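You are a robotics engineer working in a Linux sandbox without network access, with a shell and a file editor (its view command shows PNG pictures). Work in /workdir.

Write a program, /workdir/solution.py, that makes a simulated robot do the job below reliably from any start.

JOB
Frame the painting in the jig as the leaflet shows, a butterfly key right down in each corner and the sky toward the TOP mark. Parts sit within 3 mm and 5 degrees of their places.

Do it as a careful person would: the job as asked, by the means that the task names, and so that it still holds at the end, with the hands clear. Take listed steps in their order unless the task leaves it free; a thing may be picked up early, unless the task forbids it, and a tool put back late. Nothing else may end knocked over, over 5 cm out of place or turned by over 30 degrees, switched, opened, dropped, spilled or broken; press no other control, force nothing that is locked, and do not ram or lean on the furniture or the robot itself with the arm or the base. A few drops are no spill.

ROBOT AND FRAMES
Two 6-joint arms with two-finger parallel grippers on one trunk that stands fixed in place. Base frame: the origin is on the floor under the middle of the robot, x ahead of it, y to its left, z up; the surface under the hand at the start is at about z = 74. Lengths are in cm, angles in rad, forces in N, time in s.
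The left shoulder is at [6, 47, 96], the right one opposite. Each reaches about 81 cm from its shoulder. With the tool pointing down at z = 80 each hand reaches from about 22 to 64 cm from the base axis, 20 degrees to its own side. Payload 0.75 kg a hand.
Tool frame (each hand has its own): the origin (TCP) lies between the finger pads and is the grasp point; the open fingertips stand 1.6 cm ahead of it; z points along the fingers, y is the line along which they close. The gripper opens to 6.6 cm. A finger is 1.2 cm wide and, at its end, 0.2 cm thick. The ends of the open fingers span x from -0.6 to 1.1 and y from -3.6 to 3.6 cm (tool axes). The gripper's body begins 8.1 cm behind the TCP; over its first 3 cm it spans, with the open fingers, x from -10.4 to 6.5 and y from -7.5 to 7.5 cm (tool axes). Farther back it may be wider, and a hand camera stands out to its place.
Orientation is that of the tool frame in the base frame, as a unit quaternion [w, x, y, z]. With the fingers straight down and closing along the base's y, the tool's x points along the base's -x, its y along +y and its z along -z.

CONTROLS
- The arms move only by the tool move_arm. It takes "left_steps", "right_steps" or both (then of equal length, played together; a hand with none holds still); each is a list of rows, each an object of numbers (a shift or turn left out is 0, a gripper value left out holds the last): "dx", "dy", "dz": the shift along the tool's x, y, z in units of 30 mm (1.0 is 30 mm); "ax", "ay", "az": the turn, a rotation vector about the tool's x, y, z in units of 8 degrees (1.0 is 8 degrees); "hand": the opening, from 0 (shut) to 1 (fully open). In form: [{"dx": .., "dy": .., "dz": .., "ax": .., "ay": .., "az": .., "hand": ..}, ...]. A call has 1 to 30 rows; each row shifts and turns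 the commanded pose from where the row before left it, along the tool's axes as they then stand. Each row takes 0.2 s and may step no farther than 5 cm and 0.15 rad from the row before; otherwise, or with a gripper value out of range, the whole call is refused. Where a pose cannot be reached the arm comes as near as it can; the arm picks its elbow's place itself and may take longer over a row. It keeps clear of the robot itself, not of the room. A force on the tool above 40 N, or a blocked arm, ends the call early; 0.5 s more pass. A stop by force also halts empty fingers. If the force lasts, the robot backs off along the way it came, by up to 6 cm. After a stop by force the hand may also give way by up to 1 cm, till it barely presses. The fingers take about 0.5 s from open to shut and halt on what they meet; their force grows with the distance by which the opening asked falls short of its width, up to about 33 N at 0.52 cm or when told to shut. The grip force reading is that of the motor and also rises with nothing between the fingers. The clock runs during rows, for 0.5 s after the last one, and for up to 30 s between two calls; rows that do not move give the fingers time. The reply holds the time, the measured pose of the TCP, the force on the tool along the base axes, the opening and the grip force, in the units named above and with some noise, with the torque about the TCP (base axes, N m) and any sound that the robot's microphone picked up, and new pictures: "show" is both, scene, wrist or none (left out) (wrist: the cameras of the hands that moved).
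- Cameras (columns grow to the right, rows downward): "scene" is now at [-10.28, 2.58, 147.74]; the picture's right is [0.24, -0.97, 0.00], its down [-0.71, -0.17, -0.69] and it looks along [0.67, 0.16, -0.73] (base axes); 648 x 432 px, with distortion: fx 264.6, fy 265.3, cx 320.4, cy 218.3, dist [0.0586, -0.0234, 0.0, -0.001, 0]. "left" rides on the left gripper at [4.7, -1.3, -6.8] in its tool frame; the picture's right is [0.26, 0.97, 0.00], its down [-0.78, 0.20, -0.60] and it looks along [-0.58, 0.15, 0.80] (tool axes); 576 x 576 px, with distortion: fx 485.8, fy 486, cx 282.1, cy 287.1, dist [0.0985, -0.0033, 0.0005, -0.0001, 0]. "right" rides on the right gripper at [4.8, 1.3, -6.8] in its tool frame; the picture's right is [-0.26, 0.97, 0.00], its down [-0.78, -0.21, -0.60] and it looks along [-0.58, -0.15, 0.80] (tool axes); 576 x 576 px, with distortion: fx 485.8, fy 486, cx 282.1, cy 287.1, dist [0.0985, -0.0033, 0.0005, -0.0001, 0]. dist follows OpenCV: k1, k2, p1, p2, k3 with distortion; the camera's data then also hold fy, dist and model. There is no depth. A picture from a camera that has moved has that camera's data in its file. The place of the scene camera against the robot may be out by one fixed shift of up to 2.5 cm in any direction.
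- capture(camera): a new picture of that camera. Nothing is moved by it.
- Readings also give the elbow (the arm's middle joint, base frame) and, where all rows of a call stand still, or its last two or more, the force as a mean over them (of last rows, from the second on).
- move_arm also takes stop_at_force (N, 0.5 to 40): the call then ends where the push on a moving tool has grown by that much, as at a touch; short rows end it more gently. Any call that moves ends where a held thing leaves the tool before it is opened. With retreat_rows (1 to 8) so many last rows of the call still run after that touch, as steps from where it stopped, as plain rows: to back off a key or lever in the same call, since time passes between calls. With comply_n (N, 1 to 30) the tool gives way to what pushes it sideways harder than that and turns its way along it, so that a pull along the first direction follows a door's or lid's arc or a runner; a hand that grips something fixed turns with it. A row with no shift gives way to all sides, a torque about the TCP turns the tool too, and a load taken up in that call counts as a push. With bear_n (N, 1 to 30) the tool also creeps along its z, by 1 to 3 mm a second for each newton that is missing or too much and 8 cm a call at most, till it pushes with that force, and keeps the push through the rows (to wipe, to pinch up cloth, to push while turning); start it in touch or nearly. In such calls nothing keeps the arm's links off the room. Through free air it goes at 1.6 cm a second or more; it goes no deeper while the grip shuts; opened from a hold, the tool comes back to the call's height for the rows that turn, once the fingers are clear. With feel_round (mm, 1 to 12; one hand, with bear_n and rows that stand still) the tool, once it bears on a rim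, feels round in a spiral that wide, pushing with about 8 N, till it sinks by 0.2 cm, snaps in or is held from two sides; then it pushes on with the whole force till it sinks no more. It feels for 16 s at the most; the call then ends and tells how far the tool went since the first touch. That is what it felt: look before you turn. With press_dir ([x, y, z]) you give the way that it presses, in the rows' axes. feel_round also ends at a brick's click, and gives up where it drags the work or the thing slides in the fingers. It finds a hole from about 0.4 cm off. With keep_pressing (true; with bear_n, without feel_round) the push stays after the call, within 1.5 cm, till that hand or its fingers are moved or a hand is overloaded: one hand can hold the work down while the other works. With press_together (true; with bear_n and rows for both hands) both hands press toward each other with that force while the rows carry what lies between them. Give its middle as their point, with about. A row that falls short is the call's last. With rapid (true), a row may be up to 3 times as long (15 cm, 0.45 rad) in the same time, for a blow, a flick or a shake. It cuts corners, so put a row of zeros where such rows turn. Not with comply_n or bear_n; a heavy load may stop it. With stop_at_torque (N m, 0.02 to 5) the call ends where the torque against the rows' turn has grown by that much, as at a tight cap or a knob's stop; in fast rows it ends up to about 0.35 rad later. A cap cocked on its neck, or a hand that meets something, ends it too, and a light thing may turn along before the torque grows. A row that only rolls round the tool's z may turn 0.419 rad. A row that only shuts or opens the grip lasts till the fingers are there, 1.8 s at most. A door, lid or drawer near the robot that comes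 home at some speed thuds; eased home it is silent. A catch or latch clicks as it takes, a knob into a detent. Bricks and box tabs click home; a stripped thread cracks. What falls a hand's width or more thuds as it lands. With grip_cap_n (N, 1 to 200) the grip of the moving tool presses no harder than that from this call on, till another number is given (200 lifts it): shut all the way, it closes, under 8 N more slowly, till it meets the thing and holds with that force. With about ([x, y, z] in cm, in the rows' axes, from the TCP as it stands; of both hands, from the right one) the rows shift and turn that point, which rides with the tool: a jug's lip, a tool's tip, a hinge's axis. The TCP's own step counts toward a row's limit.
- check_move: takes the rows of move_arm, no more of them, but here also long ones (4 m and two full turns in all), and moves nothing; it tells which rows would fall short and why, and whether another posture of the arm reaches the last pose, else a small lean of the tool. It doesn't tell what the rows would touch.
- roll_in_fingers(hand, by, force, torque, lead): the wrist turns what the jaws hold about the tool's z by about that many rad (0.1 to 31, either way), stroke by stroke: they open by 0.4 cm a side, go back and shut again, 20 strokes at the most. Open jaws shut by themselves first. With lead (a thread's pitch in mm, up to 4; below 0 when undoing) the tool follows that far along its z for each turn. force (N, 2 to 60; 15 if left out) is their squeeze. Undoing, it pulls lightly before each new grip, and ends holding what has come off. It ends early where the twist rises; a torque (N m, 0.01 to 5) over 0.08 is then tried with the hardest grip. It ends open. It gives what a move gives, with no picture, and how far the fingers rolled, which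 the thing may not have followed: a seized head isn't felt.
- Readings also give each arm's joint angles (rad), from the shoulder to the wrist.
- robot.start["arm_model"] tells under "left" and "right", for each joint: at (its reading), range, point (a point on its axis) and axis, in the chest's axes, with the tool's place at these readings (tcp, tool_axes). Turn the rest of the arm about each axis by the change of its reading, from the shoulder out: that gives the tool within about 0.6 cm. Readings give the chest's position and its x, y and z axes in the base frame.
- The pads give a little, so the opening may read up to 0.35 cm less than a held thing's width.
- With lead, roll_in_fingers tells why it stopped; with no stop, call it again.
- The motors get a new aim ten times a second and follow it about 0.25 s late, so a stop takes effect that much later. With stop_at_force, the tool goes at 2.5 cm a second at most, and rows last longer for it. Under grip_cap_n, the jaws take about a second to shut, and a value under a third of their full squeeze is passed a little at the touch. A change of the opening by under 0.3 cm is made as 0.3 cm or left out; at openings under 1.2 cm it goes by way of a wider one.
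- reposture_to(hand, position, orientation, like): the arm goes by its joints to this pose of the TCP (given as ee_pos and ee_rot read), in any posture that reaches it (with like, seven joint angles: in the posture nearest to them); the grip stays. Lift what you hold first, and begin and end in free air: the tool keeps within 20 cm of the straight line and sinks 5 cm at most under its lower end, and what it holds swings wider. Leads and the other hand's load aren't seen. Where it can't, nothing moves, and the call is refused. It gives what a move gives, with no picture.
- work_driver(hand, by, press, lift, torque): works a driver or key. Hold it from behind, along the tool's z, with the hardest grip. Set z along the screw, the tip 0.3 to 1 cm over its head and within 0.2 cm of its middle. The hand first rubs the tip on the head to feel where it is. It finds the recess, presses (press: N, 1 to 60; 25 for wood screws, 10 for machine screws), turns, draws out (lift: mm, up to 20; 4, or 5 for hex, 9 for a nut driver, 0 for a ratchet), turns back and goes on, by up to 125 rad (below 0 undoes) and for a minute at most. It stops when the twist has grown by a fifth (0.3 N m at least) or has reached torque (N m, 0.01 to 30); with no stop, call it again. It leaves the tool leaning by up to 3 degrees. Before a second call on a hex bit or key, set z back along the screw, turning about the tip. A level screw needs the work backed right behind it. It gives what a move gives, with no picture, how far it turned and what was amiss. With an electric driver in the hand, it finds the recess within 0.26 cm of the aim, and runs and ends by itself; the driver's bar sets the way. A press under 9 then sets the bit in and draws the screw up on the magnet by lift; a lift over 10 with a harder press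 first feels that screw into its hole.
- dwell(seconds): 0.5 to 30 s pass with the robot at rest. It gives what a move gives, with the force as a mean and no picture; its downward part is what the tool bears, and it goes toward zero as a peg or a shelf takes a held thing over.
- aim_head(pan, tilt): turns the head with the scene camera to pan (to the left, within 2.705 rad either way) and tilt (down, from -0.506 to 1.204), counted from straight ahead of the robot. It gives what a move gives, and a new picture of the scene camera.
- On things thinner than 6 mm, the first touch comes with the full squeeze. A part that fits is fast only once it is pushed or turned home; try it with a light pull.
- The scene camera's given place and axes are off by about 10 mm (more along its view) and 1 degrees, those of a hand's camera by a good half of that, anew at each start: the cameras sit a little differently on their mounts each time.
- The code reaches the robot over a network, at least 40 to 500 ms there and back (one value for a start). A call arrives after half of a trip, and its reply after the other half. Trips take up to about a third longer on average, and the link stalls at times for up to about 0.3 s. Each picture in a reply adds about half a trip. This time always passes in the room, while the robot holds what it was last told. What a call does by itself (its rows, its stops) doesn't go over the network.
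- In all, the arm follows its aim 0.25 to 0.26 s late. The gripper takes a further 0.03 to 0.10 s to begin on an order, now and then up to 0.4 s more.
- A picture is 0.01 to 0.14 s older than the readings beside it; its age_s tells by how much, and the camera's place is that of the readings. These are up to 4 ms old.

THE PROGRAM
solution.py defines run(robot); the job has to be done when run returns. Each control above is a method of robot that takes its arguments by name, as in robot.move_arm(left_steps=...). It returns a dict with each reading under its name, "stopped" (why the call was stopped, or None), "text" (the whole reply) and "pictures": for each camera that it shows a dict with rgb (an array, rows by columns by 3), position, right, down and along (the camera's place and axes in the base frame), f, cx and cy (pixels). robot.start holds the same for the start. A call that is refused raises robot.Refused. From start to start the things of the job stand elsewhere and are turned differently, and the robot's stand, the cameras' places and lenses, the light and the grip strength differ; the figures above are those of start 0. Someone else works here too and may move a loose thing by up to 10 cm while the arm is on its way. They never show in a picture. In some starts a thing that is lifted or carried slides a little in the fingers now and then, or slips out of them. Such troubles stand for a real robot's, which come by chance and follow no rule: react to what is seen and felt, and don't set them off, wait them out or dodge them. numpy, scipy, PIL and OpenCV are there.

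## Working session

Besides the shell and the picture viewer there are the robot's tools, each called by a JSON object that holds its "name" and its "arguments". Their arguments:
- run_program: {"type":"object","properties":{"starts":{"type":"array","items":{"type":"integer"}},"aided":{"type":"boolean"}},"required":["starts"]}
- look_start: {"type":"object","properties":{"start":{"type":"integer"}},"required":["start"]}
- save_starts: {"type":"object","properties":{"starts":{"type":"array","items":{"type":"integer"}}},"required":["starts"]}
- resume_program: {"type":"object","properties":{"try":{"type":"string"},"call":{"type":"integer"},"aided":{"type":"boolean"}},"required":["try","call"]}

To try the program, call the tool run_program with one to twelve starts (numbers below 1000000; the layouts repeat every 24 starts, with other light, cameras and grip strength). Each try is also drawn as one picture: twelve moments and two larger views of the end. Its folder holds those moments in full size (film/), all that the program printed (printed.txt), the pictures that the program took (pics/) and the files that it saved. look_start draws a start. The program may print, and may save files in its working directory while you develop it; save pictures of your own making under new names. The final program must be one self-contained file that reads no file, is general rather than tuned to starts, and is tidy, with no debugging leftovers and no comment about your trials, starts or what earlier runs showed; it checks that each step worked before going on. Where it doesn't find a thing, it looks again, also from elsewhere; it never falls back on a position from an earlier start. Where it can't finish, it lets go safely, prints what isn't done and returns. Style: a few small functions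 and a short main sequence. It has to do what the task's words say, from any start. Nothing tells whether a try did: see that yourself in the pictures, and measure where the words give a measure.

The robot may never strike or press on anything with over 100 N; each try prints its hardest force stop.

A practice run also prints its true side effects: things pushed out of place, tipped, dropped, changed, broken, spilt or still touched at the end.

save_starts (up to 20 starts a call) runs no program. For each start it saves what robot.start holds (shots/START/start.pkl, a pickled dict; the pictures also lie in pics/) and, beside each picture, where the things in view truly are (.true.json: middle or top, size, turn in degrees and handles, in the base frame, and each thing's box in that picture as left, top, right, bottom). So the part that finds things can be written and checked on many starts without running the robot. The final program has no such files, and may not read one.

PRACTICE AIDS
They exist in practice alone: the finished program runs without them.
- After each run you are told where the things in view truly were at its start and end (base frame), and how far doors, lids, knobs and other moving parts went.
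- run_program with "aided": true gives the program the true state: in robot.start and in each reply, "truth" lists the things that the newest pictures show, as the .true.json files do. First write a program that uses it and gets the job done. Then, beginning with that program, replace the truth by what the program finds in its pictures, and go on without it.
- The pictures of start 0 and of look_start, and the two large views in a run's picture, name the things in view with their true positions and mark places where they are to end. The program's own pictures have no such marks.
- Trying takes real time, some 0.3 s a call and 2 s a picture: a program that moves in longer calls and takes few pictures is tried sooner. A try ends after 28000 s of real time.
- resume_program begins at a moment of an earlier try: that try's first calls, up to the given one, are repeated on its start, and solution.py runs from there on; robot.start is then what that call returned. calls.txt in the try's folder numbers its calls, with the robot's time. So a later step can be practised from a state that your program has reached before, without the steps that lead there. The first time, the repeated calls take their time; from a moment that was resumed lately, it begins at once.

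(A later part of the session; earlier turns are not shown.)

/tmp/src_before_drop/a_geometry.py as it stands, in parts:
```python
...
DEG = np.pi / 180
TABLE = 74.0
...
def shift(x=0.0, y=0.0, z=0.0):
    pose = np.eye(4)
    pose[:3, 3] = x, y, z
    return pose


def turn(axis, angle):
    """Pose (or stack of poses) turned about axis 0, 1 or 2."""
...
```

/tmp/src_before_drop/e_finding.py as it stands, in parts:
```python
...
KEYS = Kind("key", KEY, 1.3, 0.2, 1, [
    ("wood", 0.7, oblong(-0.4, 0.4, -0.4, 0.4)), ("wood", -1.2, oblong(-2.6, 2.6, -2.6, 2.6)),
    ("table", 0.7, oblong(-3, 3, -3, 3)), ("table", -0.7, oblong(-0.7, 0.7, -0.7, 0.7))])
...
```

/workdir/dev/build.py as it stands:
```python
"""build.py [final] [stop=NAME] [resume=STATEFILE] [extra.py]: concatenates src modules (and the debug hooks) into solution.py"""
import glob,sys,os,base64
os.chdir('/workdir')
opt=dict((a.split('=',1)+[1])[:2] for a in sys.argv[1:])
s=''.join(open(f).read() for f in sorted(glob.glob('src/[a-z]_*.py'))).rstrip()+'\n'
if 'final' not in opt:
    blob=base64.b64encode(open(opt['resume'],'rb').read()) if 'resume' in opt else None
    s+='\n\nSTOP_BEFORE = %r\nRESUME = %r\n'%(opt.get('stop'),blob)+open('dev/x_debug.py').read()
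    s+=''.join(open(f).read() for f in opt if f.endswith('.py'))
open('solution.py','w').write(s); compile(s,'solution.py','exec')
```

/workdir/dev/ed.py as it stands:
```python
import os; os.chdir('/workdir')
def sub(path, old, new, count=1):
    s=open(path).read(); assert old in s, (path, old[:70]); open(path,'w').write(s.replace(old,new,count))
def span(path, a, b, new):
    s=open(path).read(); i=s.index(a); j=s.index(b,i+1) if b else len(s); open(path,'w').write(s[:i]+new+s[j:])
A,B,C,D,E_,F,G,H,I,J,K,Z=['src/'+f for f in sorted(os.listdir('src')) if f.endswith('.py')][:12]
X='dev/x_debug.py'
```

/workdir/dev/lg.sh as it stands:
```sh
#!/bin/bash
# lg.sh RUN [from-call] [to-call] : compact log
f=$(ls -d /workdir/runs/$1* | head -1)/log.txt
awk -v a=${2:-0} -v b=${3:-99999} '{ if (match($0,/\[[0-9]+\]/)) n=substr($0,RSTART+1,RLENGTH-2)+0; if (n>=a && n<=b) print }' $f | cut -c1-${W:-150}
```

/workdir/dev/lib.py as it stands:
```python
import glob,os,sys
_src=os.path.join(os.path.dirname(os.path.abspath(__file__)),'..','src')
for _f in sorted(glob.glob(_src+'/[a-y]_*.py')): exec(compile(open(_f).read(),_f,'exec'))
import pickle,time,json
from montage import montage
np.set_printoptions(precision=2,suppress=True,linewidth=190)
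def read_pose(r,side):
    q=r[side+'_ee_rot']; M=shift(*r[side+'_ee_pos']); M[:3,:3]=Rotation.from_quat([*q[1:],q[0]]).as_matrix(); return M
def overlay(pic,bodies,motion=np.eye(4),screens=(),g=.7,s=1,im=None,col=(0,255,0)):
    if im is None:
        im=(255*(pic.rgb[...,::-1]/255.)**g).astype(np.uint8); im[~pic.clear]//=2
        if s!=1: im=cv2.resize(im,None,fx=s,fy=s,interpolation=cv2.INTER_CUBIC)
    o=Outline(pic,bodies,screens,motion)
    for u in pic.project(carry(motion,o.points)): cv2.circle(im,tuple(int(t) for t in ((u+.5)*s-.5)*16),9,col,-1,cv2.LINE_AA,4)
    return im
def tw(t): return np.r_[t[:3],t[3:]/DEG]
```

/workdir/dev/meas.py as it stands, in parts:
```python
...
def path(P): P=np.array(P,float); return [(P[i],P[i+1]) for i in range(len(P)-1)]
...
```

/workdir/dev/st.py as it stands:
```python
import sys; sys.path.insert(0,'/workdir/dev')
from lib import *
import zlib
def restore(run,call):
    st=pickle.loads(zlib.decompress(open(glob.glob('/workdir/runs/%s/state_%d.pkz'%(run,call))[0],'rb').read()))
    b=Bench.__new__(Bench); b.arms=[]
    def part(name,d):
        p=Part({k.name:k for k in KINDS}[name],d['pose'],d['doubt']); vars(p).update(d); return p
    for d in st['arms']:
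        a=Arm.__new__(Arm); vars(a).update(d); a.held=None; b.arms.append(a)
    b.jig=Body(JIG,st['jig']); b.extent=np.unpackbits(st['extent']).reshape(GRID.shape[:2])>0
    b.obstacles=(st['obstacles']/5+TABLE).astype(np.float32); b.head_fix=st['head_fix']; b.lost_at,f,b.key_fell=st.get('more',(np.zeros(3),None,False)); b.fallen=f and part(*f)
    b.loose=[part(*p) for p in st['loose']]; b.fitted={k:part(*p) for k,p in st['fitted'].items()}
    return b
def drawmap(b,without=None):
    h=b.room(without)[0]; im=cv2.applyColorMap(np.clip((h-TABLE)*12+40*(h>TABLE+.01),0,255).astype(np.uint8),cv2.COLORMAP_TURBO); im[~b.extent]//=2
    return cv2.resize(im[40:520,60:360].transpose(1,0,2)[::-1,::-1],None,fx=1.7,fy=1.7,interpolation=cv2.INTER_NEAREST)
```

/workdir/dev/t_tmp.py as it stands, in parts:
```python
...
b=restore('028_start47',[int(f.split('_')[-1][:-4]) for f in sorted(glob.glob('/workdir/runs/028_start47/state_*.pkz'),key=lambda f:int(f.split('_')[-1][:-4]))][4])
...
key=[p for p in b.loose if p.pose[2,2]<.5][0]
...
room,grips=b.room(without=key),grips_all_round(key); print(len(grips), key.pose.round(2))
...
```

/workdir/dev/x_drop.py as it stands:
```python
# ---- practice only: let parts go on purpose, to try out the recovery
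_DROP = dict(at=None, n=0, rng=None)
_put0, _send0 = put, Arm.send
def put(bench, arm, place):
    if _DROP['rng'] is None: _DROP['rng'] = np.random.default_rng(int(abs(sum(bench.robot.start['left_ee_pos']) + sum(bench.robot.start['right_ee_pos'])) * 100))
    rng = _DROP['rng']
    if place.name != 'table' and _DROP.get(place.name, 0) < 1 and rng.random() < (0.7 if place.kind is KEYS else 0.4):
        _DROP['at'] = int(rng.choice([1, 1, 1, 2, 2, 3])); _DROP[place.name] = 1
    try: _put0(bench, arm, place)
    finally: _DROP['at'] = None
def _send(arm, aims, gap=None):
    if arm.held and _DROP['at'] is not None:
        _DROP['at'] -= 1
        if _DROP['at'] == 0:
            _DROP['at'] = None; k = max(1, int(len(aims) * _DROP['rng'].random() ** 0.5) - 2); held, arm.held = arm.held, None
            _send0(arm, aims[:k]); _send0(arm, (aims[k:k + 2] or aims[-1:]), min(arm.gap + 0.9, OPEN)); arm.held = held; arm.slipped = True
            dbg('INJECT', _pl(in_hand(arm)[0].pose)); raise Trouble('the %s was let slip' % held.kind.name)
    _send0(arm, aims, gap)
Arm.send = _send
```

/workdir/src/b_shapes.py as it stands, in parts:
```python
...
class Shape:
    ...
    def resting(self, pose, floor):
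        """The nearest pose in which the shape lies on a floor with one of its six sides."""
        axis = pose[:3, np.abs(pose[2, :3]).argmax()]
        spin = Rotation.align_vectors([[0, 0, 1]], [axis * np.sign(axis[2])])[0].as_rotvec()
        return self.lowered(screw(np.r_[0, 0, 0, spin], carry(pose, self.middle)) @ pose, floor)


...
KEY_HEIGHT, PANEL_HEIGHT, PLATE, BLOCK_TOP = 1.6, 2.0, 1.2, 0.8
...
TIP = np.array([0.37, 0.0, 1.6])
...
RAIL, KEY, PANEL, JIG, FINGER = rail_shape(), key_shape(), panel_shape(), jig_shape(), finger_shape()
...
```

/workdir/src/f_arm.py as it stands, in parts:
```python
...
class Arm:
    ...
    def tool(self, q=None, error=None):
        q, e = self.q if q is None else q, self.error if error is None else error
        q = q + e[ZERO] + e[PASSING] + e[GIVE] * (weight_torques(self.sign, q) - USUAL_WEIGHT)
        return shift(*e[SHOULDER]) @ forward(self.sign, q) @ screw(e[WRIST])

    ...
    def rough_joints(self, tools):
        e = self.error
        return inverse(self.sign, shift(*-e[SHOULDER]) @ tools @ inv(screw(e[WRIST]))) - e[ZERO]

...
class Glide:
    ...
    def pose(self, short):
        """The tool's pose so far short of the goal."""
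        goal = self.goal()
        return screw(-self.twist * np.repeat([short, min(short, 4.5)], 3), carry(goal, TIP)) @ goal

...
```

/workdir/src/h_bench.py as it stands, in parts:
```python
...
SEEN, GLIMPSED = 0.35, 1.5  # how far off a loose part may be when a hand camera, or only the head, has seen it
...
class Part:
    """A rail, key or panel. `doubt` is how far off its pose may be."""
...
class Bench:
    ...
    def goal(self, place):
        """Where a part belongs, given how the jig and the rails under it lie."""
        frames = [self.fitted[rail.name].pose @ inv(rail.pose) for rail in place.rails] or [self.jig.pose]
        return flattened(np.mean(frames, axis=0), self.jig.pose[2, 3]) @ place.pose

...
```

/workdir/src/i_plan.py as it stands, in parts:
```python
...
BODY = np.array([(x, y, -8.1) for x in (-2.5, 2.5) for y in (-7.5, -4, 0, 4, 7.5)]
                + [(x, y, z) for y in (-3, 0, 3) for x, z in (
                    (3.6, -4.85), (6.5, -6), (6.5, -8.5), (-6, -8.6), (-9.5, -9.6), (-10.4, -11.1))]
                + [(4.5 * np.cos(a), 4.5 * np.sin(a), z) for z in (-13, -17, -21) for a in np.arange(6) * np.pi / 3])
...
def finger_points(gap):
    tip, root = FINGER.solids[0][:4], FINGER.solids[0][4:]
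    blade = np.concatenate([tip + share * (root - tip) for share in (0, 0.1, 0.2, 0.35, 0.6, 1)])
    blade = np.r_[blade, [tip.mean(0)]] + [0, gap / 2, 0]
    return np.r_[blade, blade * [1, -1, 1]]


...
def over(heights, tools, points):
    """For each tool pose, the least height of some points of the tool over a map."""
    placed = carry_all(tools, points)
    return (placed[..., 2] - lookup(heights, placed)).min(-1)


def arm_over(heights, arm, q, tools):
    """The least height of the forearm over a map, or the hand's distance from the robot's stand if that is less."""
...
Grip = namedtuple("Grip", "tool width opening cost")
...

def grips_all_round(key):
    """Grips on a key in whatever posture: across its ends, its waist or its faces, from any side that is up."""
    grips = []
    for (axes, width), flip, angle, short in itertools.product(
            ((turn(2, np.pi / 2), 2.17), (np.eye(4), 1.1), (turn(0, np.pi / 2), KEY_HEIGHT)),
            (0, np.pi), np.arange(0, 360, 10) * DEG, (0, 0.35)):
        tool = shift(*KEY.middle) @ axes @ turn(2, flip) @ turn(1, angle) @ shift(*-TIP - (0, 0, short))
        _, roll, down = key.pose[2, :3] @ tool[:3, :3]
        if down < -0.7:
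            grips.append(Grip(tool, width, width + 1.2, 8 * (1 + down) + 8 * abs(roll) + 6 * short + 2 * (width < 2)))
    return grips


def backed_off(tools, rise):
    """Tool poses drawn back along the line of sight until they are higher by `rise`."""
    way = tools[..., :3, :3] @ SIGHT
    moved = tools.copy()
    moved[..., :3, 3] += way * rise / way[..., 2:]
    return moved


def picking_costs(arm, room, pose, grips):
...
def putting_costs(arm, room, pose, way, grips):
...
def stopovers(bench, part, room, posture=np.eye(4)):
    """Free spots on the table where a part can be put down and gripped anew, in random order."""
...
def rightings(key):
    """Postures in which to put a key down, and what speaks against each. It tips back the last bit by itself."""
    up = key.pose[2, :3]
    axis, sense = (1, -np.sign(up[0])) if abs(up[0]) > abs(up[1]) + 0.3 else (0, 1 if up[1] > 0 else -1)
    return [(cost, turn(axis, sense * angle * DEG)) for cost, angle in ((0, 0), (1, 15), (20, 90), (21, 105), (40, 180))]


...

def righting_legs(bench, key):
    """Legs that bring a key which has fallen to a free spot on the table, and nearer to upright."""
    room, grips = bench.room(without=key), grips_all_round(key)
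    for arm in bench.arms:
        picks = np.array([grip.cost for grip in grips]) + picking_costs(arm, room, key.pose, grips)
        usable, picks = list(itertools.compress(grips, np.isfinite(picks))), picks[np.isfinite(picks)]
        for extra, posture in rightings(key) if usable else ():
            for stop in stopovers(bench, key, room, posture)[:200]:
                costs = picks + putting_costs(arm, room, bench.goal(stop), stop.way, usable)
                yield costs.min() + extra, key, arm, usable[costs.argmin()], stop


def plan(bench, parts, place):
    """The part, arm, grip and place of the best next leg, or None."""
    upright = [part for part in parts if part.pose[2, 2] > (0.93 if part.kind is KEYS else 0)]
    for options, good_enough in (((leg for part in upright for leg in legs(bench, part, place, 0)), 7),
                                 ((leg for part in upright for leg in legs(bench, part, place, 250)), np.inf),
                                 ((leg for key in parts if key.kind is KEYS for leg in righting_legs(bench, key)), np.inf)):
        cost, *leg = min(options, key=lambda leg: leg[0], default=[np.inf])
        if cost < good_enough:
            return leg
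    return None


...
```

```bash
cd /workdir/dev && cat >> t_tmp.py <<'E'
arm=b.arms[1]
for g in grips:
    T=key.pose@g.tool
    if g.width>2 and abs(T[2,0])>.4 and T[2,3]<76.1:
        q=arm.rough_joints(T); print('%4.0f'%np.degrees(np.arcsin(-T[2,0])),T[:3,2].round(1),q,'%.1f %.1f %.1f'%(over(room[0],T,BODY),arm_over(room[0],arm,q,T) if np.isfinite(q).all() else -9,over(room[0],T,finger_points(g.opening))))
cv2.imwrite('m.png',drawmap(b,key))
E
python3 t_tmp.py | tail -10
```

```text
1 [0.   0.26 0.97]
20 [0. 1. 0.]
21 [ 0.    0.97 -0.26]
40 [ 0.  0. -1.]
 -30 [-0.5  0.  -0.9] [0.24  nan  nan  nan  nan  nan] 5.4 -9.0 0.4
 -40 [-0.6  0.  -0.8] [0.23  nan  nan  nan  nan  nan] 2.9 -9.0 0.3
 -40 [-0.6  0.  -0.8] [0.23  nan  nan  nan  nan  nan] 3.2 -9.0 0.6
 -30 [ 0.5 -0.  -0.9] [ 0.37  0.63  1.83 -0.79  0.25 -2.03] 5.4 15.2 0.4
 -40 [ 0.6 -0.  -0.8] [ 0.4   0.64  1.94 -1.9   0.27 -0.9 ] 2.9 12.9 0.3
 -40 [ 0.6 -0.  -0.8] [ 0.41  0.63  1.95 -1.89  0.27 -0.9 ] 3.2 13.2 0.6
```

View /workdir/dev/m.png

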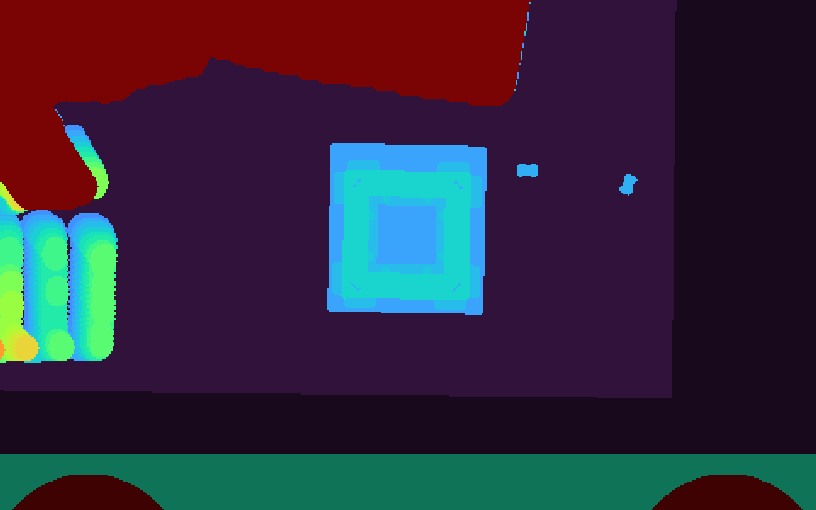

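```bash
cd /workdir && python3 - <<'E'
import sys; sys.path.insert(0,'dev')
from ed import *
span(I,"def righting_legs(","def plan(",'''def righting_cost(bench, room, pose):
    """How hard it is to take a key, once it rests, by a grip that lets the hand turn it toward upright."""
    key = Part(KEYS, KEY.resting(pose, TABLE), SEEN)
    grips = sorted(grips_all_round(key), key=lambda grip: grip.tool[2, 2])
    grips = [grip for grip in grips if grip.tool[2, 2] < grips[0].tool[2, 2] + 0.05]
    return min(picking_costs(arm, room, key.pose, grips).min() for arm in bench.arms)


def righting_legs(bench, key):
    """Legs that bring a key which has fallen to a free spot on the table, and nearer to upright."""
    room, grips = bench.room(without=key), grips_all_round(key)
    for arm in bench.arms:
        picks = np.array([grip.cost for grip in grips]) + picking_costs(arm, room, key.pose, grips)
        usable, picks = list(itertools.compress(grips, np.isfinite(picks))), picks[np.isfinite(picks)]
        for extra, posture in rightings(key) if usable else ():
            for stop in stopovers(bench, key, room, posture)[:200]:
                costs = picks + putting_costs(arm, room, bench.goal(stop), stop.way, usable)
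                if np.isfinite(costs.min()):
                    onward = righting_cost(bench, room, bench.goal(stop))
                    yield costs.min() + extra + onward, key, arm, usable[costs.argmin()], stop


''')
span(I,"def grips_all_round(","def backed_off(",'''ALL_ROUND = [Grip(shift(*KEY.middle) @ axes @ turn(2, flip) @ turn(1, angle * DEG) @ shift(*-TIP - (0, 0, short)),
                  width, width + 1.2, 6 * short + 2 * (width < 2))
             for axes, width in ((turn(2, np.pi / 2), 2.17), (np.eye(4), 1.1), (turn(0, np.pi / 2), KEY_HEIGHT))
             for flip in (0, np.pi) for angle in range(0, 360, 10) for short in (0, 0.35)]


def grips_all_round(key):
    """Grips on a key in whatever posture: across its ends, its waist or its faces, from any side that is up."""
    uprights = key.pose[2, :3] @ np.array([grip.tool[:3, :3] for grip in ALL_ROUND])
    return [grip._replace(cost=grip.cost + 8 * (1 + down + abs(roll)))
            for grip, (_, roll, down) in zip(ALL_ROUND, uprights) if down < -0.7]


''')
E
cd dev && python3 t_tmp.py | sed -n 7,11p; cd .. && python3 dev/build.py dev/x_drop.py
```

```text
4.4539711475372314 right 2.17 8.550271559776341e-16 [-0.  0. -1.] [[  0.97  -0.     0.26  49.  ]
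 [  0.26   0.    -0.97 -32.  ]
 [  0.     1.     0.    74.65]
 [  0.     0.     0.     1.  ]] [-0.  0. -1.]
72 [[ -0.03   0.    -1.    56.29]
```

{"name": "run_program", "arguments": {"starts": [48,61,62,68,71], "aided": true}}

```text
start 48: the program ran to its end; ended at 339 s after 178 calls; force stops 0; side effects: none; picture: runs/031_start48/film.png
truly, at the start (base frame, cm): walnut rail middle [42.6, 14.7, 74.9], turned 0.0 degrees; butterfly key middle [67.1, -17.7, 74.8], turned -158.0 degrees; walnut rail middle [45.8, 22.2, 74.9], turned 8.0 degrees; butterfly key middle [67.2, -22.9, 74.8], turned -89.0 degrees; walnut rail middle [43.6, 33.9, 74.9], turned 155.0 degrees; butterfly key middle [62.4, -32.0, 74.8], turned -107.0 degrees; walnut rail middle [62.1, 29.5, 74.9], turned -85.0 degrees; butterfly key middle [51.8, -38.0, 74.8], turned -20.0 degrees; barn panel middle [43.3, -30.8, 75.0], turned -162.0 degrees; spruce panel middle [49.5, -17.6, 75.0], turned -101.0 degrees; floor slat middle [45.7, 44.3, 74.7], turned -1.0 degrees; floor slat middle [45.7, 50.9, 74.7], turned 1.0 degrees; carrier end middle [61.0, 50.5, 81.5], turned -180.0 degrees; floor slat middle [45.7, 57.5, 74.7], turned 0.0 degrees; soccer ball middle [81.6, 41.3, 84.2], turned -104.0 degrees; bit holder middle [41.7, 65.5, 74.8], turned 0.0 degrees
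truly, at the end (base frame, cm): walnut rail middle [62.1, -1.9, 76.1], turned 90.0 degrees; butterfly key middle [67.1, -17.7, 74.8], turned -158.0 degrees; walnut rail middle [45.8, 22.3, 74.9], turned 8.0 degrees; butterfly key middle [67.2, -22.9, 74.8], turned -89.0 degrees; walnut rail middle [48.2, 17.6, 74.9], turned -175.0 degrees; butterfly key middle [62.4, -32.0, 74.8], turned -107.0 degrees; walnut rail middle [61.3, 30.1, 74.9], turned -60.0 degrees; butterfly key middle [51.8, -38.0, 74.8], turned -20.0 degrees; barn panel middle [43.3, -30.8, 75.0], turned -162.0 degrees; spruce panel middle [49.5, -17.6, 75.0], turned -101.0 degrees; floor slat middle [45.7, 50.9, 74.7], turned 1.0 degrees; floor slat middle [45.7, 44.3, 74.7], turned -1.0 degrees; floor slat middle [45.7, 57.5, 74.7], turned 0.0 degrees; bit holder middle [41.7, 65.5, 74.8], turned 0.0 degrees; handle key middle [43.1, 74.2, 77.3], turned 0.0 degrees; carrier end middle [61.0, 50.5, 81.5], turned -180.0 degrees
At the top rail: the rail was let slip
At the bottom rail: the rail was let slip
At the bottom rail: the left hand cannot reach there
At the top rail: no hand gets a view of that spot
At the top rail: no hand gets a view of that spot
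At the top rail: no hand gets a view of that spot
At the top rail: no hand gets a view of that spot
At the top rail: no hand gets a view of that spot
At the top rail: no hand gets a view of that spot
At the top rail: no hand gets a view of that spot
At the top rail: no hand gets a view of that spot
At the top rail: no hand gets a view of that spot
At the top rail: no hand gets a view of that spot
At the top rail: no hand gets a view of that spot
At the top rail: no hand gets a view of that spot
At the top rail: no hand gets a view of that spot
At the top rail: no hand gets a view of that spot
At the top rail: no hand gets a view of that spot
At the top rail: no hand gets a view of that spot
At the top rail: no hand gets a view of that spot
At the top rail: no hand gets a view of that spot
At the top rail: no hand gets a view of that spot
At the top rail: no hand gets a view of that spot
At the top rail: no hand gets a view of that spot
Not done: top rail, bottom rail, left rail, right rail, top right key, top left key, bottom right key, bottom left key, barn panel, spruce panel

start 61: the program ran to its end; ended at 2239 s after 1042 calls; force stops 0; side effects: none; picture: runs/031_start61/film.png
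truly, at the start (base frame, cm): walnut rail middle [38.0, 14.4, 74.9], turned 5.0 degrees; butterfly key middle [54.5, -17.6, 74.8], turned -126.0 degrees; walnut rail middle [38.1, 23.8, 74.9], turned 16.0 degrees; butterfly key middle [63.6, -20.4, 74.8], turned -22.0 degrees; walnut rail middle [36.3, 35.4, 74.9], turned -2.0 degrees; butterfly key middle [61.5, -27.0, 74.8], turned -21.0 degrees; walnut rail middle [54.9, 25.0, 74.9], turned -71.0 degrees; butterfly key middle [55.0, -32.4, 74.8], turned 28.0 degrees; barn panel middle [45.6, -34.5, 75.0], turned 110.0 degrees; spruce panel middle [33.8, -16.1, 75.0], turned -163.0 degrees; floor slat middle [40.7, 44.3, 74.7], turned -1.0 degrees; floor slat middle [40.7, 50.9, 74.7], turned 1.0 degrees; carrier end middle [56.0, 50.5, 81.5], turned -180.0 degrees
truly, at the end (base frame, cm): walnut rail middle [57.2, -1.7, 76.1], turned 90.0 degrees; butterfly key middle [59.1, -19.0, 74.8], turned -104.0 degrees; walnut rail middle [50.0, 5.0, 76.1], turned -180.0 degrees; butterfly key middle [63.6, -20.4, 74.8], turned -22.0 degrees; walnut rail middle [50.2, -8.9, 76.1], turned 1.0 degrees; butterfly key middle [57.9, -9.3, 76.6], turned 46.0 degrees; walnut rail middle [43.2, -2.0, 76.1], turned -90.0 degrees; butterfly key middle [55.0, -32.4, 74.8], turned 28.0 degrees; barn panel middle [45.6, -34.5, 75.0], turned 110.0 degrees; spruce panel middle [33.8, -16.1, 75.0], turned -163.0 degrees; floor slat middle [40.7, 50.9, 74.7], turned 1.0 degrees; floor slat middle [40.7, 44.3, 74.7], turned -1.0 degrees; floor slat middle [40.7, 57.5, 74.7], turned 0.0 degrees; bit holder middle [36.7, 65.5, 74.8], turned 0.0 degrees; handle key middle [38.1, 74.2, 77.3], turned 0.0 degrees; carrier end middle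 [56.0, 50.5, 81.5], turned -180.0 degrees
At the left rail: the rail was let slip
At the left rail: the rail is not where it was
At the right rail: the rail is not where it was
At the top right key: the key was let slip
At the top right key: the key does not go in
At the top right key: the key does not go in
At the top right key: the key does not go in
At the top rail: the top rail does not sit right
At the top rail: the rail slipped out
At the top right key: the key does not go in
At the top right key: the key does not go in
At the top rail: the top rail does not sit right
At the top rail: the grip on the rail failed
At the top rail: the grip on the rail failed
At the top rail: the rail slipped out
At the top right key: the key does not go in
At the top rail: the top rail does not sit right
At the top rail: the rail slipped out
At the top rail: the rail has moved
At the top rail: the grip on the rail failed
At the top rail: the grip on the rail failed
At the top rail: the rail is not where it was
At the top right key: the key does not go in
At the top right key: the key does not go in
Not done: top right key, top left key, bottom right key, bottom left key, barn panel, spruce panel

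start 62: the program ran to its end; ended at 1824 s after 763 calls; force stops 1, the hardest at 40 N; side effects: none; picture: runs/031_start62/film.png
truly, at the start (base frame, cm): walnut rail middle [35.6, 19.2, 74.9], turned 141.0 degrees; butterfly key middle [66.0, -14.8, 74.8], turned 116.0 degrees; walnut rail middle [41.4, 37.1, 74.9], turned 3.0 degrees; butterfly key middle [64.1, -20.9, 74.8], turned 80.0 degrees; walnut rail middle [41.7, 30.5, 74.9], turned -1.0 degrees; butterfly key middle [56.5, -19.1, 74.8], turned 151.0 degrees; walnut rail middle [56.0, 16.6, 74.9], turned -142.0 degrees; butterfly key middle [76.5, -36.4, 74.8], turned -33.0 degrees; barn panel middle [48.9, -31.9, 75.0], turned -100.0 degrees; spruce panel middle [41.0, -21.6, 75.0], turned -69.0 degrees; floor slat middle [40.7, 44.3, 74.7], turned -1.0 degrees; carrier end middle [56.0, 50.5, 81.5], turned -180.0 degrees; floor slat middle [40.7, 50.9, 74.7], turned 1.0 degrees; floor slat middle [40.7, 57.5, 74.7], turned 0.0 degrees; soccer ball middle [78.6, 43.6, 84.2], turned -136.0 degrees; bit holder middle [36.7, 65.5, 74.8], turned 0.0 degrees
truly, at the end (base frame, cm): walnut rail middle [43.2, -2.0, 76.1], turned -90.0 degrees; butterfly key middle [65.0, -5.5, 74.6], turned -121.0 degrees; walnut rail middle [50.2, -8.9, 76.1], turned 0.0 degrees; butterfly key middle [57.6, 5.4, 77.5], turned -51.0 degrees; walnut rail middle [50.3, 5.0, 76.1], turned 180.0 degrees; butterfly key middle [57.8, -9.6, 76.6], turned -137.0 degrees; walnut rail middle [57.2, -2.0, 76.1], turned 90.0 degrees; butterfly key middle [76.5, -36.4, 74.8], turned -33.0 degrees; barn panel middle [48.9, -31.9, 75.0], turned -100.0 degrees; spruce panel middle [41.0, -21.6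, 75.0], turned -69.0 degrees; floor slat middle [40.7, 50.9, 74.7], turned 1.0 degrees; floor slat middle [40.7, 44.3, 74.7], turned -1.0 degrees; floor slat middle [40.7, 57.5, 74.7], turned 0.0 degrees; bit holder middle [36.7, 65.5, 74.8], turned 0.0 degrees; handle key middle [38.1, 74.2, 77.3], turned 0.0 degrees; carrier end middle [56.0, 50.5, 81.5], turned -180.0 degrees
At the top right key: the key was let slip
At the top right key: the key does not go in
At the top right key: the right hand cannot reach there
At the top right key: the key does not go in
At the top right key: the right hand cannot reach there
At the top right key: the right arm was stopped: stopped in row 8 (right hand): the force on the tool passed its limit at 40 N (the readings are from after the stop); the commanded pose is now the measured one
At the top left key: the key does not go in
At the top left key: the key was let slip
At the top left key: no key is to be had
At the top left key: no key is to be had
Not done: top left key, bottom right key, bottom left key, barn panel, spruce panel

start 68: the program ran to its end; ended at 1560 s after 698 calls; force stops 0; side effects: none; picture: runs/031_start68/film.png
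truly, at the start (base frame, cm): walnut rail middle [42.4, 13.6, 74.9], turned -3.0 degrees; butterfly key middle [52.6, -17.4, 74.8], turned 116.0 degrees; walnut rail middle [40.6, 25.8, 74.9], turned 39.0 degrees; butterfly key middle [68.5, -15.7, 74.8], turned -135.0 degrees; walnut rail middle [40.2, 38.0, 74.9], turned 178.0 degrees; butterfly key middle [68.5, -20.9, 74.8], turned -15.0 degrees; walnut rail middle [56.9, 26.7, 74.9], turned -90.0 degrees; butterfly key middle [73.9, -38.7, 74.8], turned 134.0 degrees; barn panel middle [35.3, -35.4, 75.0], turned -111.0 degrees; spruce panel middle [43.4, -21.0, 75.0], turned 116.0 degrees; floor slat middle [40.7, 44.3, 74.7], turned -1.0 degrees; carrier end middle [56.0, 50.5, 81.5], turned -180.0 degrees; floor slat middle [40.7, 50.9, 74.7], turned 1.0 degrees; floor slat middle [40.7, 57.5, 74.7], turned 0.0 degrees; soccer ball middle [76.0, 42.7, 84.2], turned -108.0 degrees; bit holder middle [36.7, 65.5, 74.8], turned 0.0 degrees
truly, at the end (base frame, cm): walnut rail middle [43.2, -1.9, 76.1], turned -90.0 degrees; butterfly key middle [57.5, -9.7, 76.6], turned 44.0 degrees; walnut rail middle [56.8, -2.1, 76.1], turned 90.0 degrees; butterfly key middle [68.5, -15.7, 74.8], turned -135.0 degrees; walnut rail middle [49.9, -9.0, 76.1], turned 0.0 degrees; butterfly key middle [68.5, -20.9, 74.8], turned -15.0 degrees; walnut rail middle [50.2, 5.0, 76.1], turned 180.0 degrees; butterfly key middle [56.5, -17.6, 74.8], turned 179.0 degrees; barn panel middle [35.3, -35.4, 75.0], turned -111.0 degrees; spruce panel middle [43.4, -21.0, 75.0], turned 116.0 degrees; floor slat middle [40.7, 50.9, 74.7], turned 1.0 degrees; floor slat middle [40.7, 44.3, 74.7], turned -1.0 degrees; floor slat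 middle [40.7, 57.5, 74.7], turned 0.0 degrees; bit holder middle [36.7, 65.5, 74.8], turned 0.0 degrees; handle key middle [38.1, 74.2, 77.3], turned 0.0 degrees; carrier end middle [56.0, 50.5, 81.5], turned -180.0 degrees
At the top rail: the rail is not where it was
At the top rail: the rail was let slip
At the bottom rail: the rail was let slip
At the top right key: the key was let slip
At the top right key: the right hand cannot reach there
At the top right key: the key does not go in
At the top rail: the top rail does not sit right
At the top rail: the grip on the rail failed
At the top rail: the grip on the rail failed
At the top rail: the grip on the rail failed
At the top rail: the grip on the rail failed
At the top rail: the grip on the rail failed
At the top rail: the grip on the rail failed
At the top rail: the grip on the rail failed
At the top rail: the grip on the rail failed
At the top rail: the grip on the rail failed
At the top rail: the grip on the rail failed
At the top rail: the grip on the rail failed
At the top rail: the grip on the rail failed
At the top rail: the grip on the rail failed
At the top rail: the grip on the rail failed
At the top rail: the grip on the rail failed
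At the top rail: the grip on the rail failed
At the top rail: the grip on the rail failed
Not done: top rail, top right key, top left key, bottom right key, bottom left key, barn panel, spruce panel

start 71: the program ran to its end; ended at 188 s after 96 calls; force stops 0; side effects: none; picture: runs/031_start71/film.png
truly, at the start (base frame, cm): walnut rail middle [43.1, 14.4, 74.9], turned 172.0 degrees; butterfly key middle [65.1, -19.2, 74.8], turned -92.0 degrees; walnut rail middle [49.7, 22.5, 74.9], turned -5.0 degrees; butterfly key middle [69.2, -24.4, 74.8], turned 152.0 degrees; walnut rail middle [46.0, 30.6, 74.9], turned 1.0 degrees; butterfly key middle [63.9, -34.6, 74.8], turned -36.0 degrees; walnut rail middle [66.9, 25.1, 74.9], turned -91.0 degrees; butterfly key middle [57.4, -30.8, 74.8], turned 87.0 degrees; barn panel middle [39.6, -29.5, 75.0], turned -27.0 degrees; spruce panel middle [37.7, -5.9, 75.0], turned 171.0 degrees; floor slat middle [45.7, 44.3, 74.7], turned -1.0 degrees; floor slat middle [45.7, 50.9, 74.7], turned 1.0 degrees; carrier end middle [61.0, 50.5, 81.5], turned -180.0 degrees; floor slat middle [45.7, 57.5, 74.7], turned 0.0 degrees
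truly, at the end (base frame, cm): walnut rail middle [53.3, -2.5, 76.1], turned 122.0 degrees; butterfly key middle [65.1, -19.2, 74.8], turned -92.0 degrees; walnut rail middle [49.7, 22.5, 74.9], turned -5.0 degrees; butterfly key middle [69.2, -24.4, 74.8], turned 152.0 degrees; walnut rail middle [46.0, 30.6, 74.9], turned 1.0 degrees; butterfly key middle [63.9, -34.6, 74.8], turned -36.0 degrees; walnut rail middle [66.9, 25.1, 74.9], turned -91.0 degrees; butterfly key middle [57.4, -30.8, 74.8], turned 87.0 degrees; barn panel middle [39.6, -29.5, 75.0], turned -27.0 degrees; spruce panel middle [37.7, -5.9, 75.0], turned 171.0 degrees; floor slat middle [45.7, 50.9, 74.7], turned 1.0 degrees; floor slat middle [45.7, 44.3, 74.7], turned -1.0 degrees; floor slat middle [45.7, 57.5, 74.7], turned 0.0 degrees; bit holder middle [41.7, 65.5, 74.8], turned 0.0 degrees; handle key middle [43.1, 74.2, 77.3], turned 0.0 degrees; carrier end middle [61.0, 50.5, 81.5], turned -180.0 degrees
At the top rail: no hand gets a view of that spot
At the top rail: no hand gets a view of that spot
At the top rail: no hand gets a view of that spot
At the top rail: no hand gets a view of that spot
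At the top rail: no hand gets a view of that spot
At the top rail: no hand gets a view of that spot
At the top rail: no hand gets a view of that spot
At the top rail: no hand gets a view of that spot
At the top rail: no hand gets a view of that spot
At the top rail: no hand gets a view of that spot
At the top rail: no hand gets a view of that spot
At the top rail: no hand gets a view of that spot
At the top rail: no hand gets a view of that spot
At the top rail: no hand gets a view of that spot
At the top rail: no hand gets a view of that spot
At the top rail: no hand gets a view of that spot
At the top rail: no hand gets a view of that spot
At the top rail: no hand gets a view of that spot
At the top rail: no hand gets a view of that spot
At the top rail: no hand gets a view of that spot
At the top rail: no hand gets a view of that spot
At the top rail: no hand gets a view of that spot
At the top rail: no hand gets a view of that spot
At the top rail: no hand gets a view of that spot
Not done: top rail, bottom rail, left rail, right rail, top right key, top left key, bottom right key, bottom left key, barn panel, spruce panel
```

```bash
cd /workdir; for s in 61 62 68; do echo "== $s"; awk '/#### fill top right key/{f=1} f' runs/031_start$s/log.txt | grep "pick \|put \|TROUBLE\|INJECT\|=line_up\|=on r 0\|=on l 0\|find_fallen" | grep -v "^ *\[[0-9]*\] =on.*F\[ *-\?[0-3]\. *-\?[0-3]\. *-\?[0-3]\.\]" | cut -c1-170 | sed 's/^ *//' | head -22; done
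```

```text
== 61
[205] pick right key (61.23 -25.93 74.00 y157.6 t0.0) tilt 20 x -0.1 w 1.0
[217] =on r 0.0 off [ 0.1  -0.04 -0.08] [-0.  0.  0.] F[-7. -2.  2.]
[221] put top right key (57.92 -8.52 75.80 y-136.0 t0.0)
[226] INJECT (57.99 -8.58 80.89 y-134.6 t1.8)
[226] TROUBLE the key was let slip
[228] find_fallen key [58.02 -8.59 81.69]
[234] =find_fallen ['(54.45 -16.41 74.00 y53.3 t0.0) mid [ 54.45 -16.41  74.8 ]', '(63.49 -19.37 74.00 y-23.5 t0.0) mid [ 63.49 -19.37  74.8 ]'] | truth [([54.5, -17.6, 7
[234] pick right key (54.45 -16.41 74.00 y53.3 t0.0) tilt 20 x 0.1 w 1.0
[249] =on r 0.0 off [ 0.07 -0.02 -0.09] [-0.3 -0.1  0.3] F[-4. -3.  2.]
[253] put top right key (57.85 -8.46 75.80 y44.0 t0.0)
[267] =line_up (57.86 -8.48 77.41 y44.1 t0.8) truth [([57.8, -9.6, 78.2], -135.0, 1), ([57.9, -9.5, 76.6], 45.0, 1)]
[268] =on r 0.0 off [0.24 0.29 0.98] [ 0.9 -0.9 -0.6] F[-0. -2. 11.]
[277] =line_up (58.00 -8.48 77.35 y44.6 t0.7) truth [([57.9, -9.5, 78.2], -135.0, 0), ([57.9, -9.5, 76.6], 45.0, 0)]
[278] =on r 0.0 off [0.18 0.12 0.97] [ 0.4 -0.6 -0. ] F[-8. -6. 15.]
[287] =line_up (57.96 -8.41 77.36 y44.7 t0.4) truth [([57.8, -9.5, 78.2], -135.0, 0), ([57.9, -9.4, 76.6], 45.0, 0)]
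[288] =on r 0.0 off [0.35 0.28 0.94] [ 0.4 -0.9  0.3] F[-8. -6. 16.]
[294] =line_up (58.02 -8.37 77.36 y44.1 t0.3) truth [([57.9, -9.4, 78.1], -135.0, 1), ([57.9, -9.4, 76.5], 45.0, 0)]
[295] =on r 0.0 off [0.32 0.18 0.92] [ 0.6 -0.6 -0.2] F[-7. -7. 15.]
[295] TROUBLE the key does not go in
[296] put table (55.00 -18.00 74.00 y-45.0 t0.0)
[305] =line_up (55.00 -17.99 75.07 y-45.1 t0.6) truth [([54.9, -19.3, 76.0], 136.0, 1)]
[306] =on r 0.0 off [ 0.13  0.15 -0.08] [-0.2 -0.5  0.1] F[-4. -2.  5.]
== 62
[185] pick right key (55.35 -19.92 74.00 y150.9 t0.0) tilt 20 x -0.1 w 1.0
[200] =on r 0.0 off [-0.1   0.01  0.01] [-0.1  0.2  0.2] F[-6. -3.  1.]
[204] put top right key (56.62 -10.56 75.80 y-135.2 t0.0)
[211] INJECT (56.63 -10.50 77.16 y-134.8 t0.4)
[211] TROUBLE the key was let slip
[213] find_fallen key [ 56.64 -10.5   77.96]
[217] =find_fallen ['(64.78 -15.63 74.00 y115.7 t0.0) mid [ 64.78 -15.63  74.8 ]'] | truth [([66.0, -14.8, 74.8], 116.0, 0), ([64.1, -20.9, 74.8], 80.0, 0), ([57.8, -9.4,
[217] pick right key (64.78 -15.63 74.00 y115.7 t0.0) tilt 35 x -0.0 w 2.2
[228] =on r 0.0 off [-0.12  0.02  0.03] [0.  0.2 0.6] F[-8. -3.  1.]
[232] put table (59.00 -18.00 74.00 y180.0 t0.0)
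[241] =line_up (59.18 -17.97 74.99 y-179.9 t0.5) truth [([60.3, -17.1, 75.8], 180.0, 1), ([64.1, -20.9, 74.8], 80.0, 0)]
[242] =on r 0.0 off [ 0.14 -0.03 -0.03] [-0.1 -0.3  0.3] F[-7. -3.  3.]
[244] pick right key (59.15 -18.03 74.00 y-179.7 t0.0) tilt 20 x -0.1 w 1.0
[257] =on r 0.0 off [ 0.03  0.04 -0.07] [ 0.  -0.1 -0.2] F[-8. -4.  2.]
[261] put top right key (56.70 -10.58 75.80 y-135.2 t0.0)
[278] =line_up (56.67 -10.48 77.41 y-135.2 t0.2) truth [([57.8, -9.5, 78.2], -135.0, 1), ([57.9, -9.6, 76.6], -135.0, 1)]
[279] =on r 0.0 off [0.38 0.25 0.99] [ 1.3 -0.8  0.1] F[-6. -4. 12.]
[287] =line_up (56.80 -10.55 77.39 y-135.0 t0.5) truth [([58.0, -9.6, 78.2], -135.0, 1), ([57.9, -9.6, 76.6], -135.0, 1)]
[288] =on r 0.0 off [0.35 0.16 0.99] [ 0.7 -1.   0.2] F[-3. -1. 13.]
[294] =line_up (56.65 -10.55 77.41 y-135.4 t0.4) truth [([57.8, -9.6, 78.2], -135.0, 1), ([57.9, -9.5, 76.6], -135.0, 1)]
[295] =on r 0.0 off [0.22 0.13 0.53] [ 0.9 -0.6  0.4] F[-3. -1. 12.]
[301] =line_up (56.68 -10.50 77.43 y-135.8 t0.3) truth [([57.9, -9.5, 78.2], -136.0, 1), ([57.9, -9.5, 76.6], -135.0, 1)]
== 68
[221] pick right key (55.23 -17.82 74.00 y116.6 t0.0) tilt 20 x 0.1 w 1.0
[234] =on r 0.0 off [ 0.06  0.07 -0.01] [-0.  -0.3  5.5] F[-4. -2.  2.]
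[238] put top right key (60.38 -10.14 75.80 y44.9 t0.0)
[245] INJECT (60.29 -9.78 79.69 y46.0 t1.4)
[245] TROUBLE the key was let slip
[247] find_fallen key [60.3  -9.79 80.49]
[255] =find_fallen [] | truth [([57.9, -9.6, 76.6], 45.0, 0), ([68.5, -15.7, 74.8], -135.0, 0)]
[255] pick right key (76.88 -39.17 74.00 y134.2 t0.0) tilt -45 x -0.0 w 2.2
[269] =on r 0.0 off [-0.02 -0.06 -0.  ] [ 0.2  0.  -0.2] F[-8.  0.  2.]
[273] put table (45.00 -30.00 74.00 y-120.0 t0.0)
[281] =line_up (45.03 -29.99 75.01 y-120.3 t0.8) truth [([42.1, -29.3, 76.0], -121.0, 1)]
[282] =on r 0.0 off [ 0.06  0.03 -0.23] [ 0.5 -0.   0.3] F[-3. -2.  7.]
[284] pick right key (45.06 -29.97 74.00 y-119.7 t0.0) tilt 20 x 0.1 w 1.0
[300] put top right key (60.35 -9.99 75.80 y45.1 t0.0)
[315] =line_up (60.37 -9.94 77.40 y45.4 t0.9) truth [([57.9, -9.6, 76.6], 44.0, 1), ([57.9, -9.5, 78.2], 45.0, 2)]
[316] =on r 0.0 off [0.26 0.25 0.92] [ 0.4 -0.3  0. ] F[-5. -3. 12.]
[331] =line_up (60.45 -9.91 77.42 y45.4 t0.5) truth [([57.9, -9.6, 76.6], 45.0, 1), ([58.0, -9.5, 78.2], 45.0, 1)]
[332] =on r 0.0 off [0.43 0.35 0.94] [ 0.9 -0.7  0.1] F[-7. -3. 16.]
[353] =line_up (60.39 -9.90 77.40 y45.1 t0.6) truth [([57.9, -9.5, 76.5], 45.0, 1), ([57.9, -9.5, 78.1], 45.0, 1)]
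[354] =on r 0.0 off [0.45 0.3  0.94] [ 0.8 -0.6 -0.1] F[-7. -4. 19.]
[366] TROUBLE the right hand cannot reach there
[367] put table (63.00 -18.00 74.00 y75.0 t0.0)
```

```bash
cd /workdir && cat > dev/v.sh <<'E'
#!/bin/bash
# v.sh RUN from to [extra grep]: brief log
W=${W:-165}; /workdir/dev/lg.sh $1 $2 $3 | grep "####\|pick \|put \|STOP\|TROUBLE\|misfit\|push_rail\|SOUND\|INJECT\|find_fallen\|review\|press \|Error${4:+\|$4}" | sed 's/^ *//; s/  */ /g' | cut -c1-$W
E
chmod +x dev/v.sh; export W=150; echo 71; dev/v.sh 031_start71 25 75 "=align" | tail -12; echo 48; dev/v.sh 031_start48 25 150 | head -24
```

```text
71
[73] #### fill top rail t=177 real=215
[73] =misfit [0. 0.] off (0.00 -0.00 0.00 y-0.0 t0.0) []
[74] =align J pic74 s0.00 n0 d[0. 0. 0.] r[0. 0. 0.]
[74] =align R pic74 s0.00 n0 d[0. 0. 0.] r[0. 0. 0.]
[74] =align R pic74 s0.00 n0 d[0. 0. 0.] r[0. 0. 0.]
[74] #### fill top rail t=177 real=216
[74] =misfit [0. 0.] off (0.00 -0.00 0.00 y-0.0 t0.0) []
[75] =align J pic75 s0.00 n0 d[0. 0. 0.] r[0. 0. 0.]
[75] =align R pic75 s0.00 n0 d[0. 0. 0.] r[0. 0. 0.]
[75] =align R pic75 s0.00 n0 d[0. 0. 0.] r[0. 0. 0.]
[75] #### fill top rail t=177 real=217
[75] =misfit [0. 0.] off (0.00 -0.00 0.00 y-0.0 t0.0) []
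48
[26] #### fill top rail t=50 real=49
[33] pick left rail (44.44 13.52 74.00 y0.6 t0.0) tilt -10 x -0.1 w 3.0
[42] put table (43.00 8.00 74.00 y90.0 t0.0)
[53] pick right rail (43.05 7.82 74.00 y89.7 t0.0) tilt -30 x -4.4 w 3.0
[66] put top rail (62.33 -0.51 75.20 y68.3 t0.0)
[69] INJECT (48.50 6.52 79.08 y84.7 t0.1)
[69] TROUBLE the rail was let slip
[69] #### fill top rail t=165 real=197
[71] find_fallen rail [46.36 6.72 79.98]
[73] =find_fallen ['(42.37 7.74 74.00 y91.4 t0.0) mid [40.22 7.69 74.9 ]'] | truth [([38.4, 6.7, 74.9], 91.0, 0)]
[73] pick right rail (42.37 7.74 74.00 y91.4 t0.0) tilt -30 x -4.4 w 3.0
[81] put top rail (61.61 -0.18 75.20 y63.3 t0.0)
[93] push_rail (61.60 -0.04 75.20 y63.2 t0.0)
[105] =misfit [ 0.15 -0.09] off (-0.10 -0.07 -0.10 y-0.3 t0.9) [([62.1, -1.9, 76.1], 90.0, 0)]
[105] #### fill bottom rail t=228 real=258
[106] pick left rail (46.14 36.89 74.00 y155.2 t0.0) tilt -30 x 0.2 w 3.0
[116] put bottom rail (47.98 -0.94 75.20 y-89.7 t0.0)
[119] INJECT (49.04 17.88 81.27 y-146.4 t15.7)
[119] TROUBLE the rail was let slip
[119] #### fill bottom rail t=257 real=284
[121] find_fallen rail [50. 15.96 82.19]
[123] =find_fallen ['(47.86 21.09 74.00 y8.3 t0.0) mid [47.55 23.22 74.9 ]', '(49.76 20.78 74.00 y-175.1 t0.0) mid [49.95 18.64 74.9 ]'] | truth [([45
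[123] pick left rail (61.68 30.36 74.00 y-84.7 t0.0) tilt 10 x 0.1 w 3.1
[138] put bottom rail (47.98 -0.94 75.20 y-89.7 t0.0)
```

```bash
cd /workdir && export W=150; echo 71; dev/v.sh 031_start71 45 72 "=align R\|=align J\|let_go" | tail -14; echo 48;  dev/v.sh 031_start48 136 160 "=to\|=route\|=align R" | head -14;  echo 68; dev/v.sh 031_start68 346 470 "=to r 0.9\|=fingers_to" | grep -v "=to\|6.60 ->" | head -24
```

```text
71
[57] =align R pic57 s0.67 n437 d[ 0.01 -0.15 0. ] r[0. 0. 0.2]
[57] =align R pic57 s0.79 n339 d[-0.03 -0.13 -0.09] r[-0. 0.7 0.1]
[57] push_rail (58.91 -6.51 75.20 y122.1 t0.0)
[60] =align J pic60 s0.67 n258 d[ 0.03 0.14 -0.07] r[ 0. -0.2 -0. ]
[70] =align J pic70 s0.61 n312 d[ 0.11 -0.01 -0.06] r[-0.1 0. -0. ]
[70] =align R pic70 s0.20 n645 d[1.46 0.53 0. ] r[ 0. 0. -0.]
[70] =align R pic70 s0.28 n617 d[ 0.54 -0.07 0.69] r[ 0.1 -0.1 0.1]
[70] #### fill top rail t=174 real=212
[71] =misfit [0. 0.] off (0.00 -0.00 0.00 y-0.0 t0.0) []
[72] =align J pic72 s0.00 n0 d[0. 0. 0.] r[0. 0. 0.]
[72] =align R pic72 s0.00 n0 d[0. 0. 0.] r[0. 0. 0.]
[72] =align R pic72 s0.00 n0 d[0. 0. 0.] r[0. 0. 0.]
[72] #### fill top rail t=177 real=215
[72] =misfit [0. 0.] off (0.00 -0.00 0.00 y-0.0 t0.0) []
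48
[138] put bottom rail (47.98 -0.94 75.20 y-89.7 t0.0)
[139] =align R pic139 s0.35 n386 d[-0.09 0.11 -0.03] r[ 2.4 -1.1 0.9]
[139] =align R pic139 s0.77 n400 d[ 0.3 -0.07 -0.47] r[ 1.3 -11.7 0.4]
[139] =align R pic139 s0.80 n64 d[ 0. 0.01 -0.02] r[ 0.1 -0.1 -0. ]
[139] =align R pic139 s0.76 n86 d[-0. 0.02 0. ] r[0. 0. 0.]
[139] TROUBLE the left hand cannot reach there
[139] #### fill bottom rail t=299 real=324
[140] put table (61.00 30.00 74.00 y-60.0 t0.0)
[141] =align R pic141 s0.73 n405 d[ 0. -0. -0.] r[ 0. -0. -0.]
[141] =align R pic141 s0.73 n126 d[ 0.01 -0.02 -0.02] r[-0. 0. 0.1]
[141] =align R pic141 s0.72 n128 d[0.01 0.02 0. ] r[0. 0. 0.1]
[142] =route l q[ 0.25 0.83 1.12 0.19 1.04 -0.87] miss [-1. 0. 1. -3. -4. 3.]
[143] =align R pic143 s0.82 n399 d[ 0. -0.01 -0. ] r[0. 0.1 0. ]
[144] =to l 2.2 off [ 0.01 0.26 -0.04] [0.3 0.3 0.1] F[-0. 0. 2.]
68
[366] TROUBLE the right hand cannot reach there
[366] #### fill top right key t=849 real=872
[367] put table (63.00 -18.00 74.00 y75.0 t0.0)
[376] =fingers_to 2.10 -> 2.13
[377] review_rails 
[381] =misfit [0.18 0.01] off (0.14 -0.04 -0.09 y-0.1 t0.7) [([57.2, -1.9, 76.1], 90.0, 0)]
[384] =misfit [0.09 0. ] off (-0.06 -0.02 0.00 y0.3 t0.0) [([43.3, -1.9, 76.1], -90.0, 0)]
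[387] =misfit [0.12 0.16] off (-0.06 -0.10 0.12 y-0.0 t2.5) [([50.3, 5.0, 76.1], -180.0, 0)]
[390] =misfit [ 0.12 -0.14] off (0.01 0.11 -0.27 y0.1 t1.6) [([50.3, -8.9, 76.1], 0.0, 0)]
[390] pick right key (63.16 -17.85 74.00 y75.1 t0.0) tilt -24 x -0.0 w 2.2
[403] =fingers_to 0.00 -> 2.08
[404] =fingers_to 2.68 -> 2.70
[405] =fingers_to 0.00 -> 2.08
[406] put table (65.00 -34.00 74.00 y165.0 t0.0)
[418] =fingers_to 3.18 -> 3.19
[419] pick right key (65.01 -34.00 74.00 y164.8 t0.0) tilt 20 x -0.1 w 1.0
[432] =fingers_to 0.00 -> 0.97
[433] =fingers_to 1.57 -> 1.59
[434] =fingers_to 0.00 -> 0.97
[435] put top right key (60.33 -9.85 75.80 y-134.7 t0.0)
```

```bash
cd /workdir && grep "=survey" runs/031_start71/log.txt | head -1 | cut -c1-70; W=150 dev/v.sh 031_start71 36 70 "let_go\|=route\|=line_up" | tail -9; python3 dev/show.py 031_start71 57 60 70 o=RJ s=0.8
```

```text
[17] =survey (54.86 -5.18 75.20 y-0.0 t0.0)b?[ 39.2 -32.4] s?[36.8 -8.
[36] =route l q[ 0.95 0.34 2.06 -0.8 0.53 -1.68] miss [-2. -5. 10. 1. -5. -6.]
[43] put top rail (58.76 -6.26 75.20 y122.0 t0.0)
[46] =route l q[0.71 1.01 0.8 0.17 0.84 2.76] miss [ 1. -4. 13. -4. 3. -5.]
[52] =line_up (58.79 -6.22 76.12 y122.4 t0.5) truth [([57.3, -4.2, 77.2], 122.0, 1)]
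[53] let_go (58.94 -6.38 75.16 y122.0 t0.6)
[57] push_rail (58.91 -6.51 75.20 y122.1 t0.0)
[58] =route l q[-0.15 -0.52 2.19 0. 1.47 -0.15] miss [-8. 12. -1. 6. -4. -7.]
[59] =route r q[0.62 0.83 1.31 0.81 0.39 0.49] miss [ -3. -4. 11. 5. -3. -12.]
[70] #### fill top rail t=174 real=212
```

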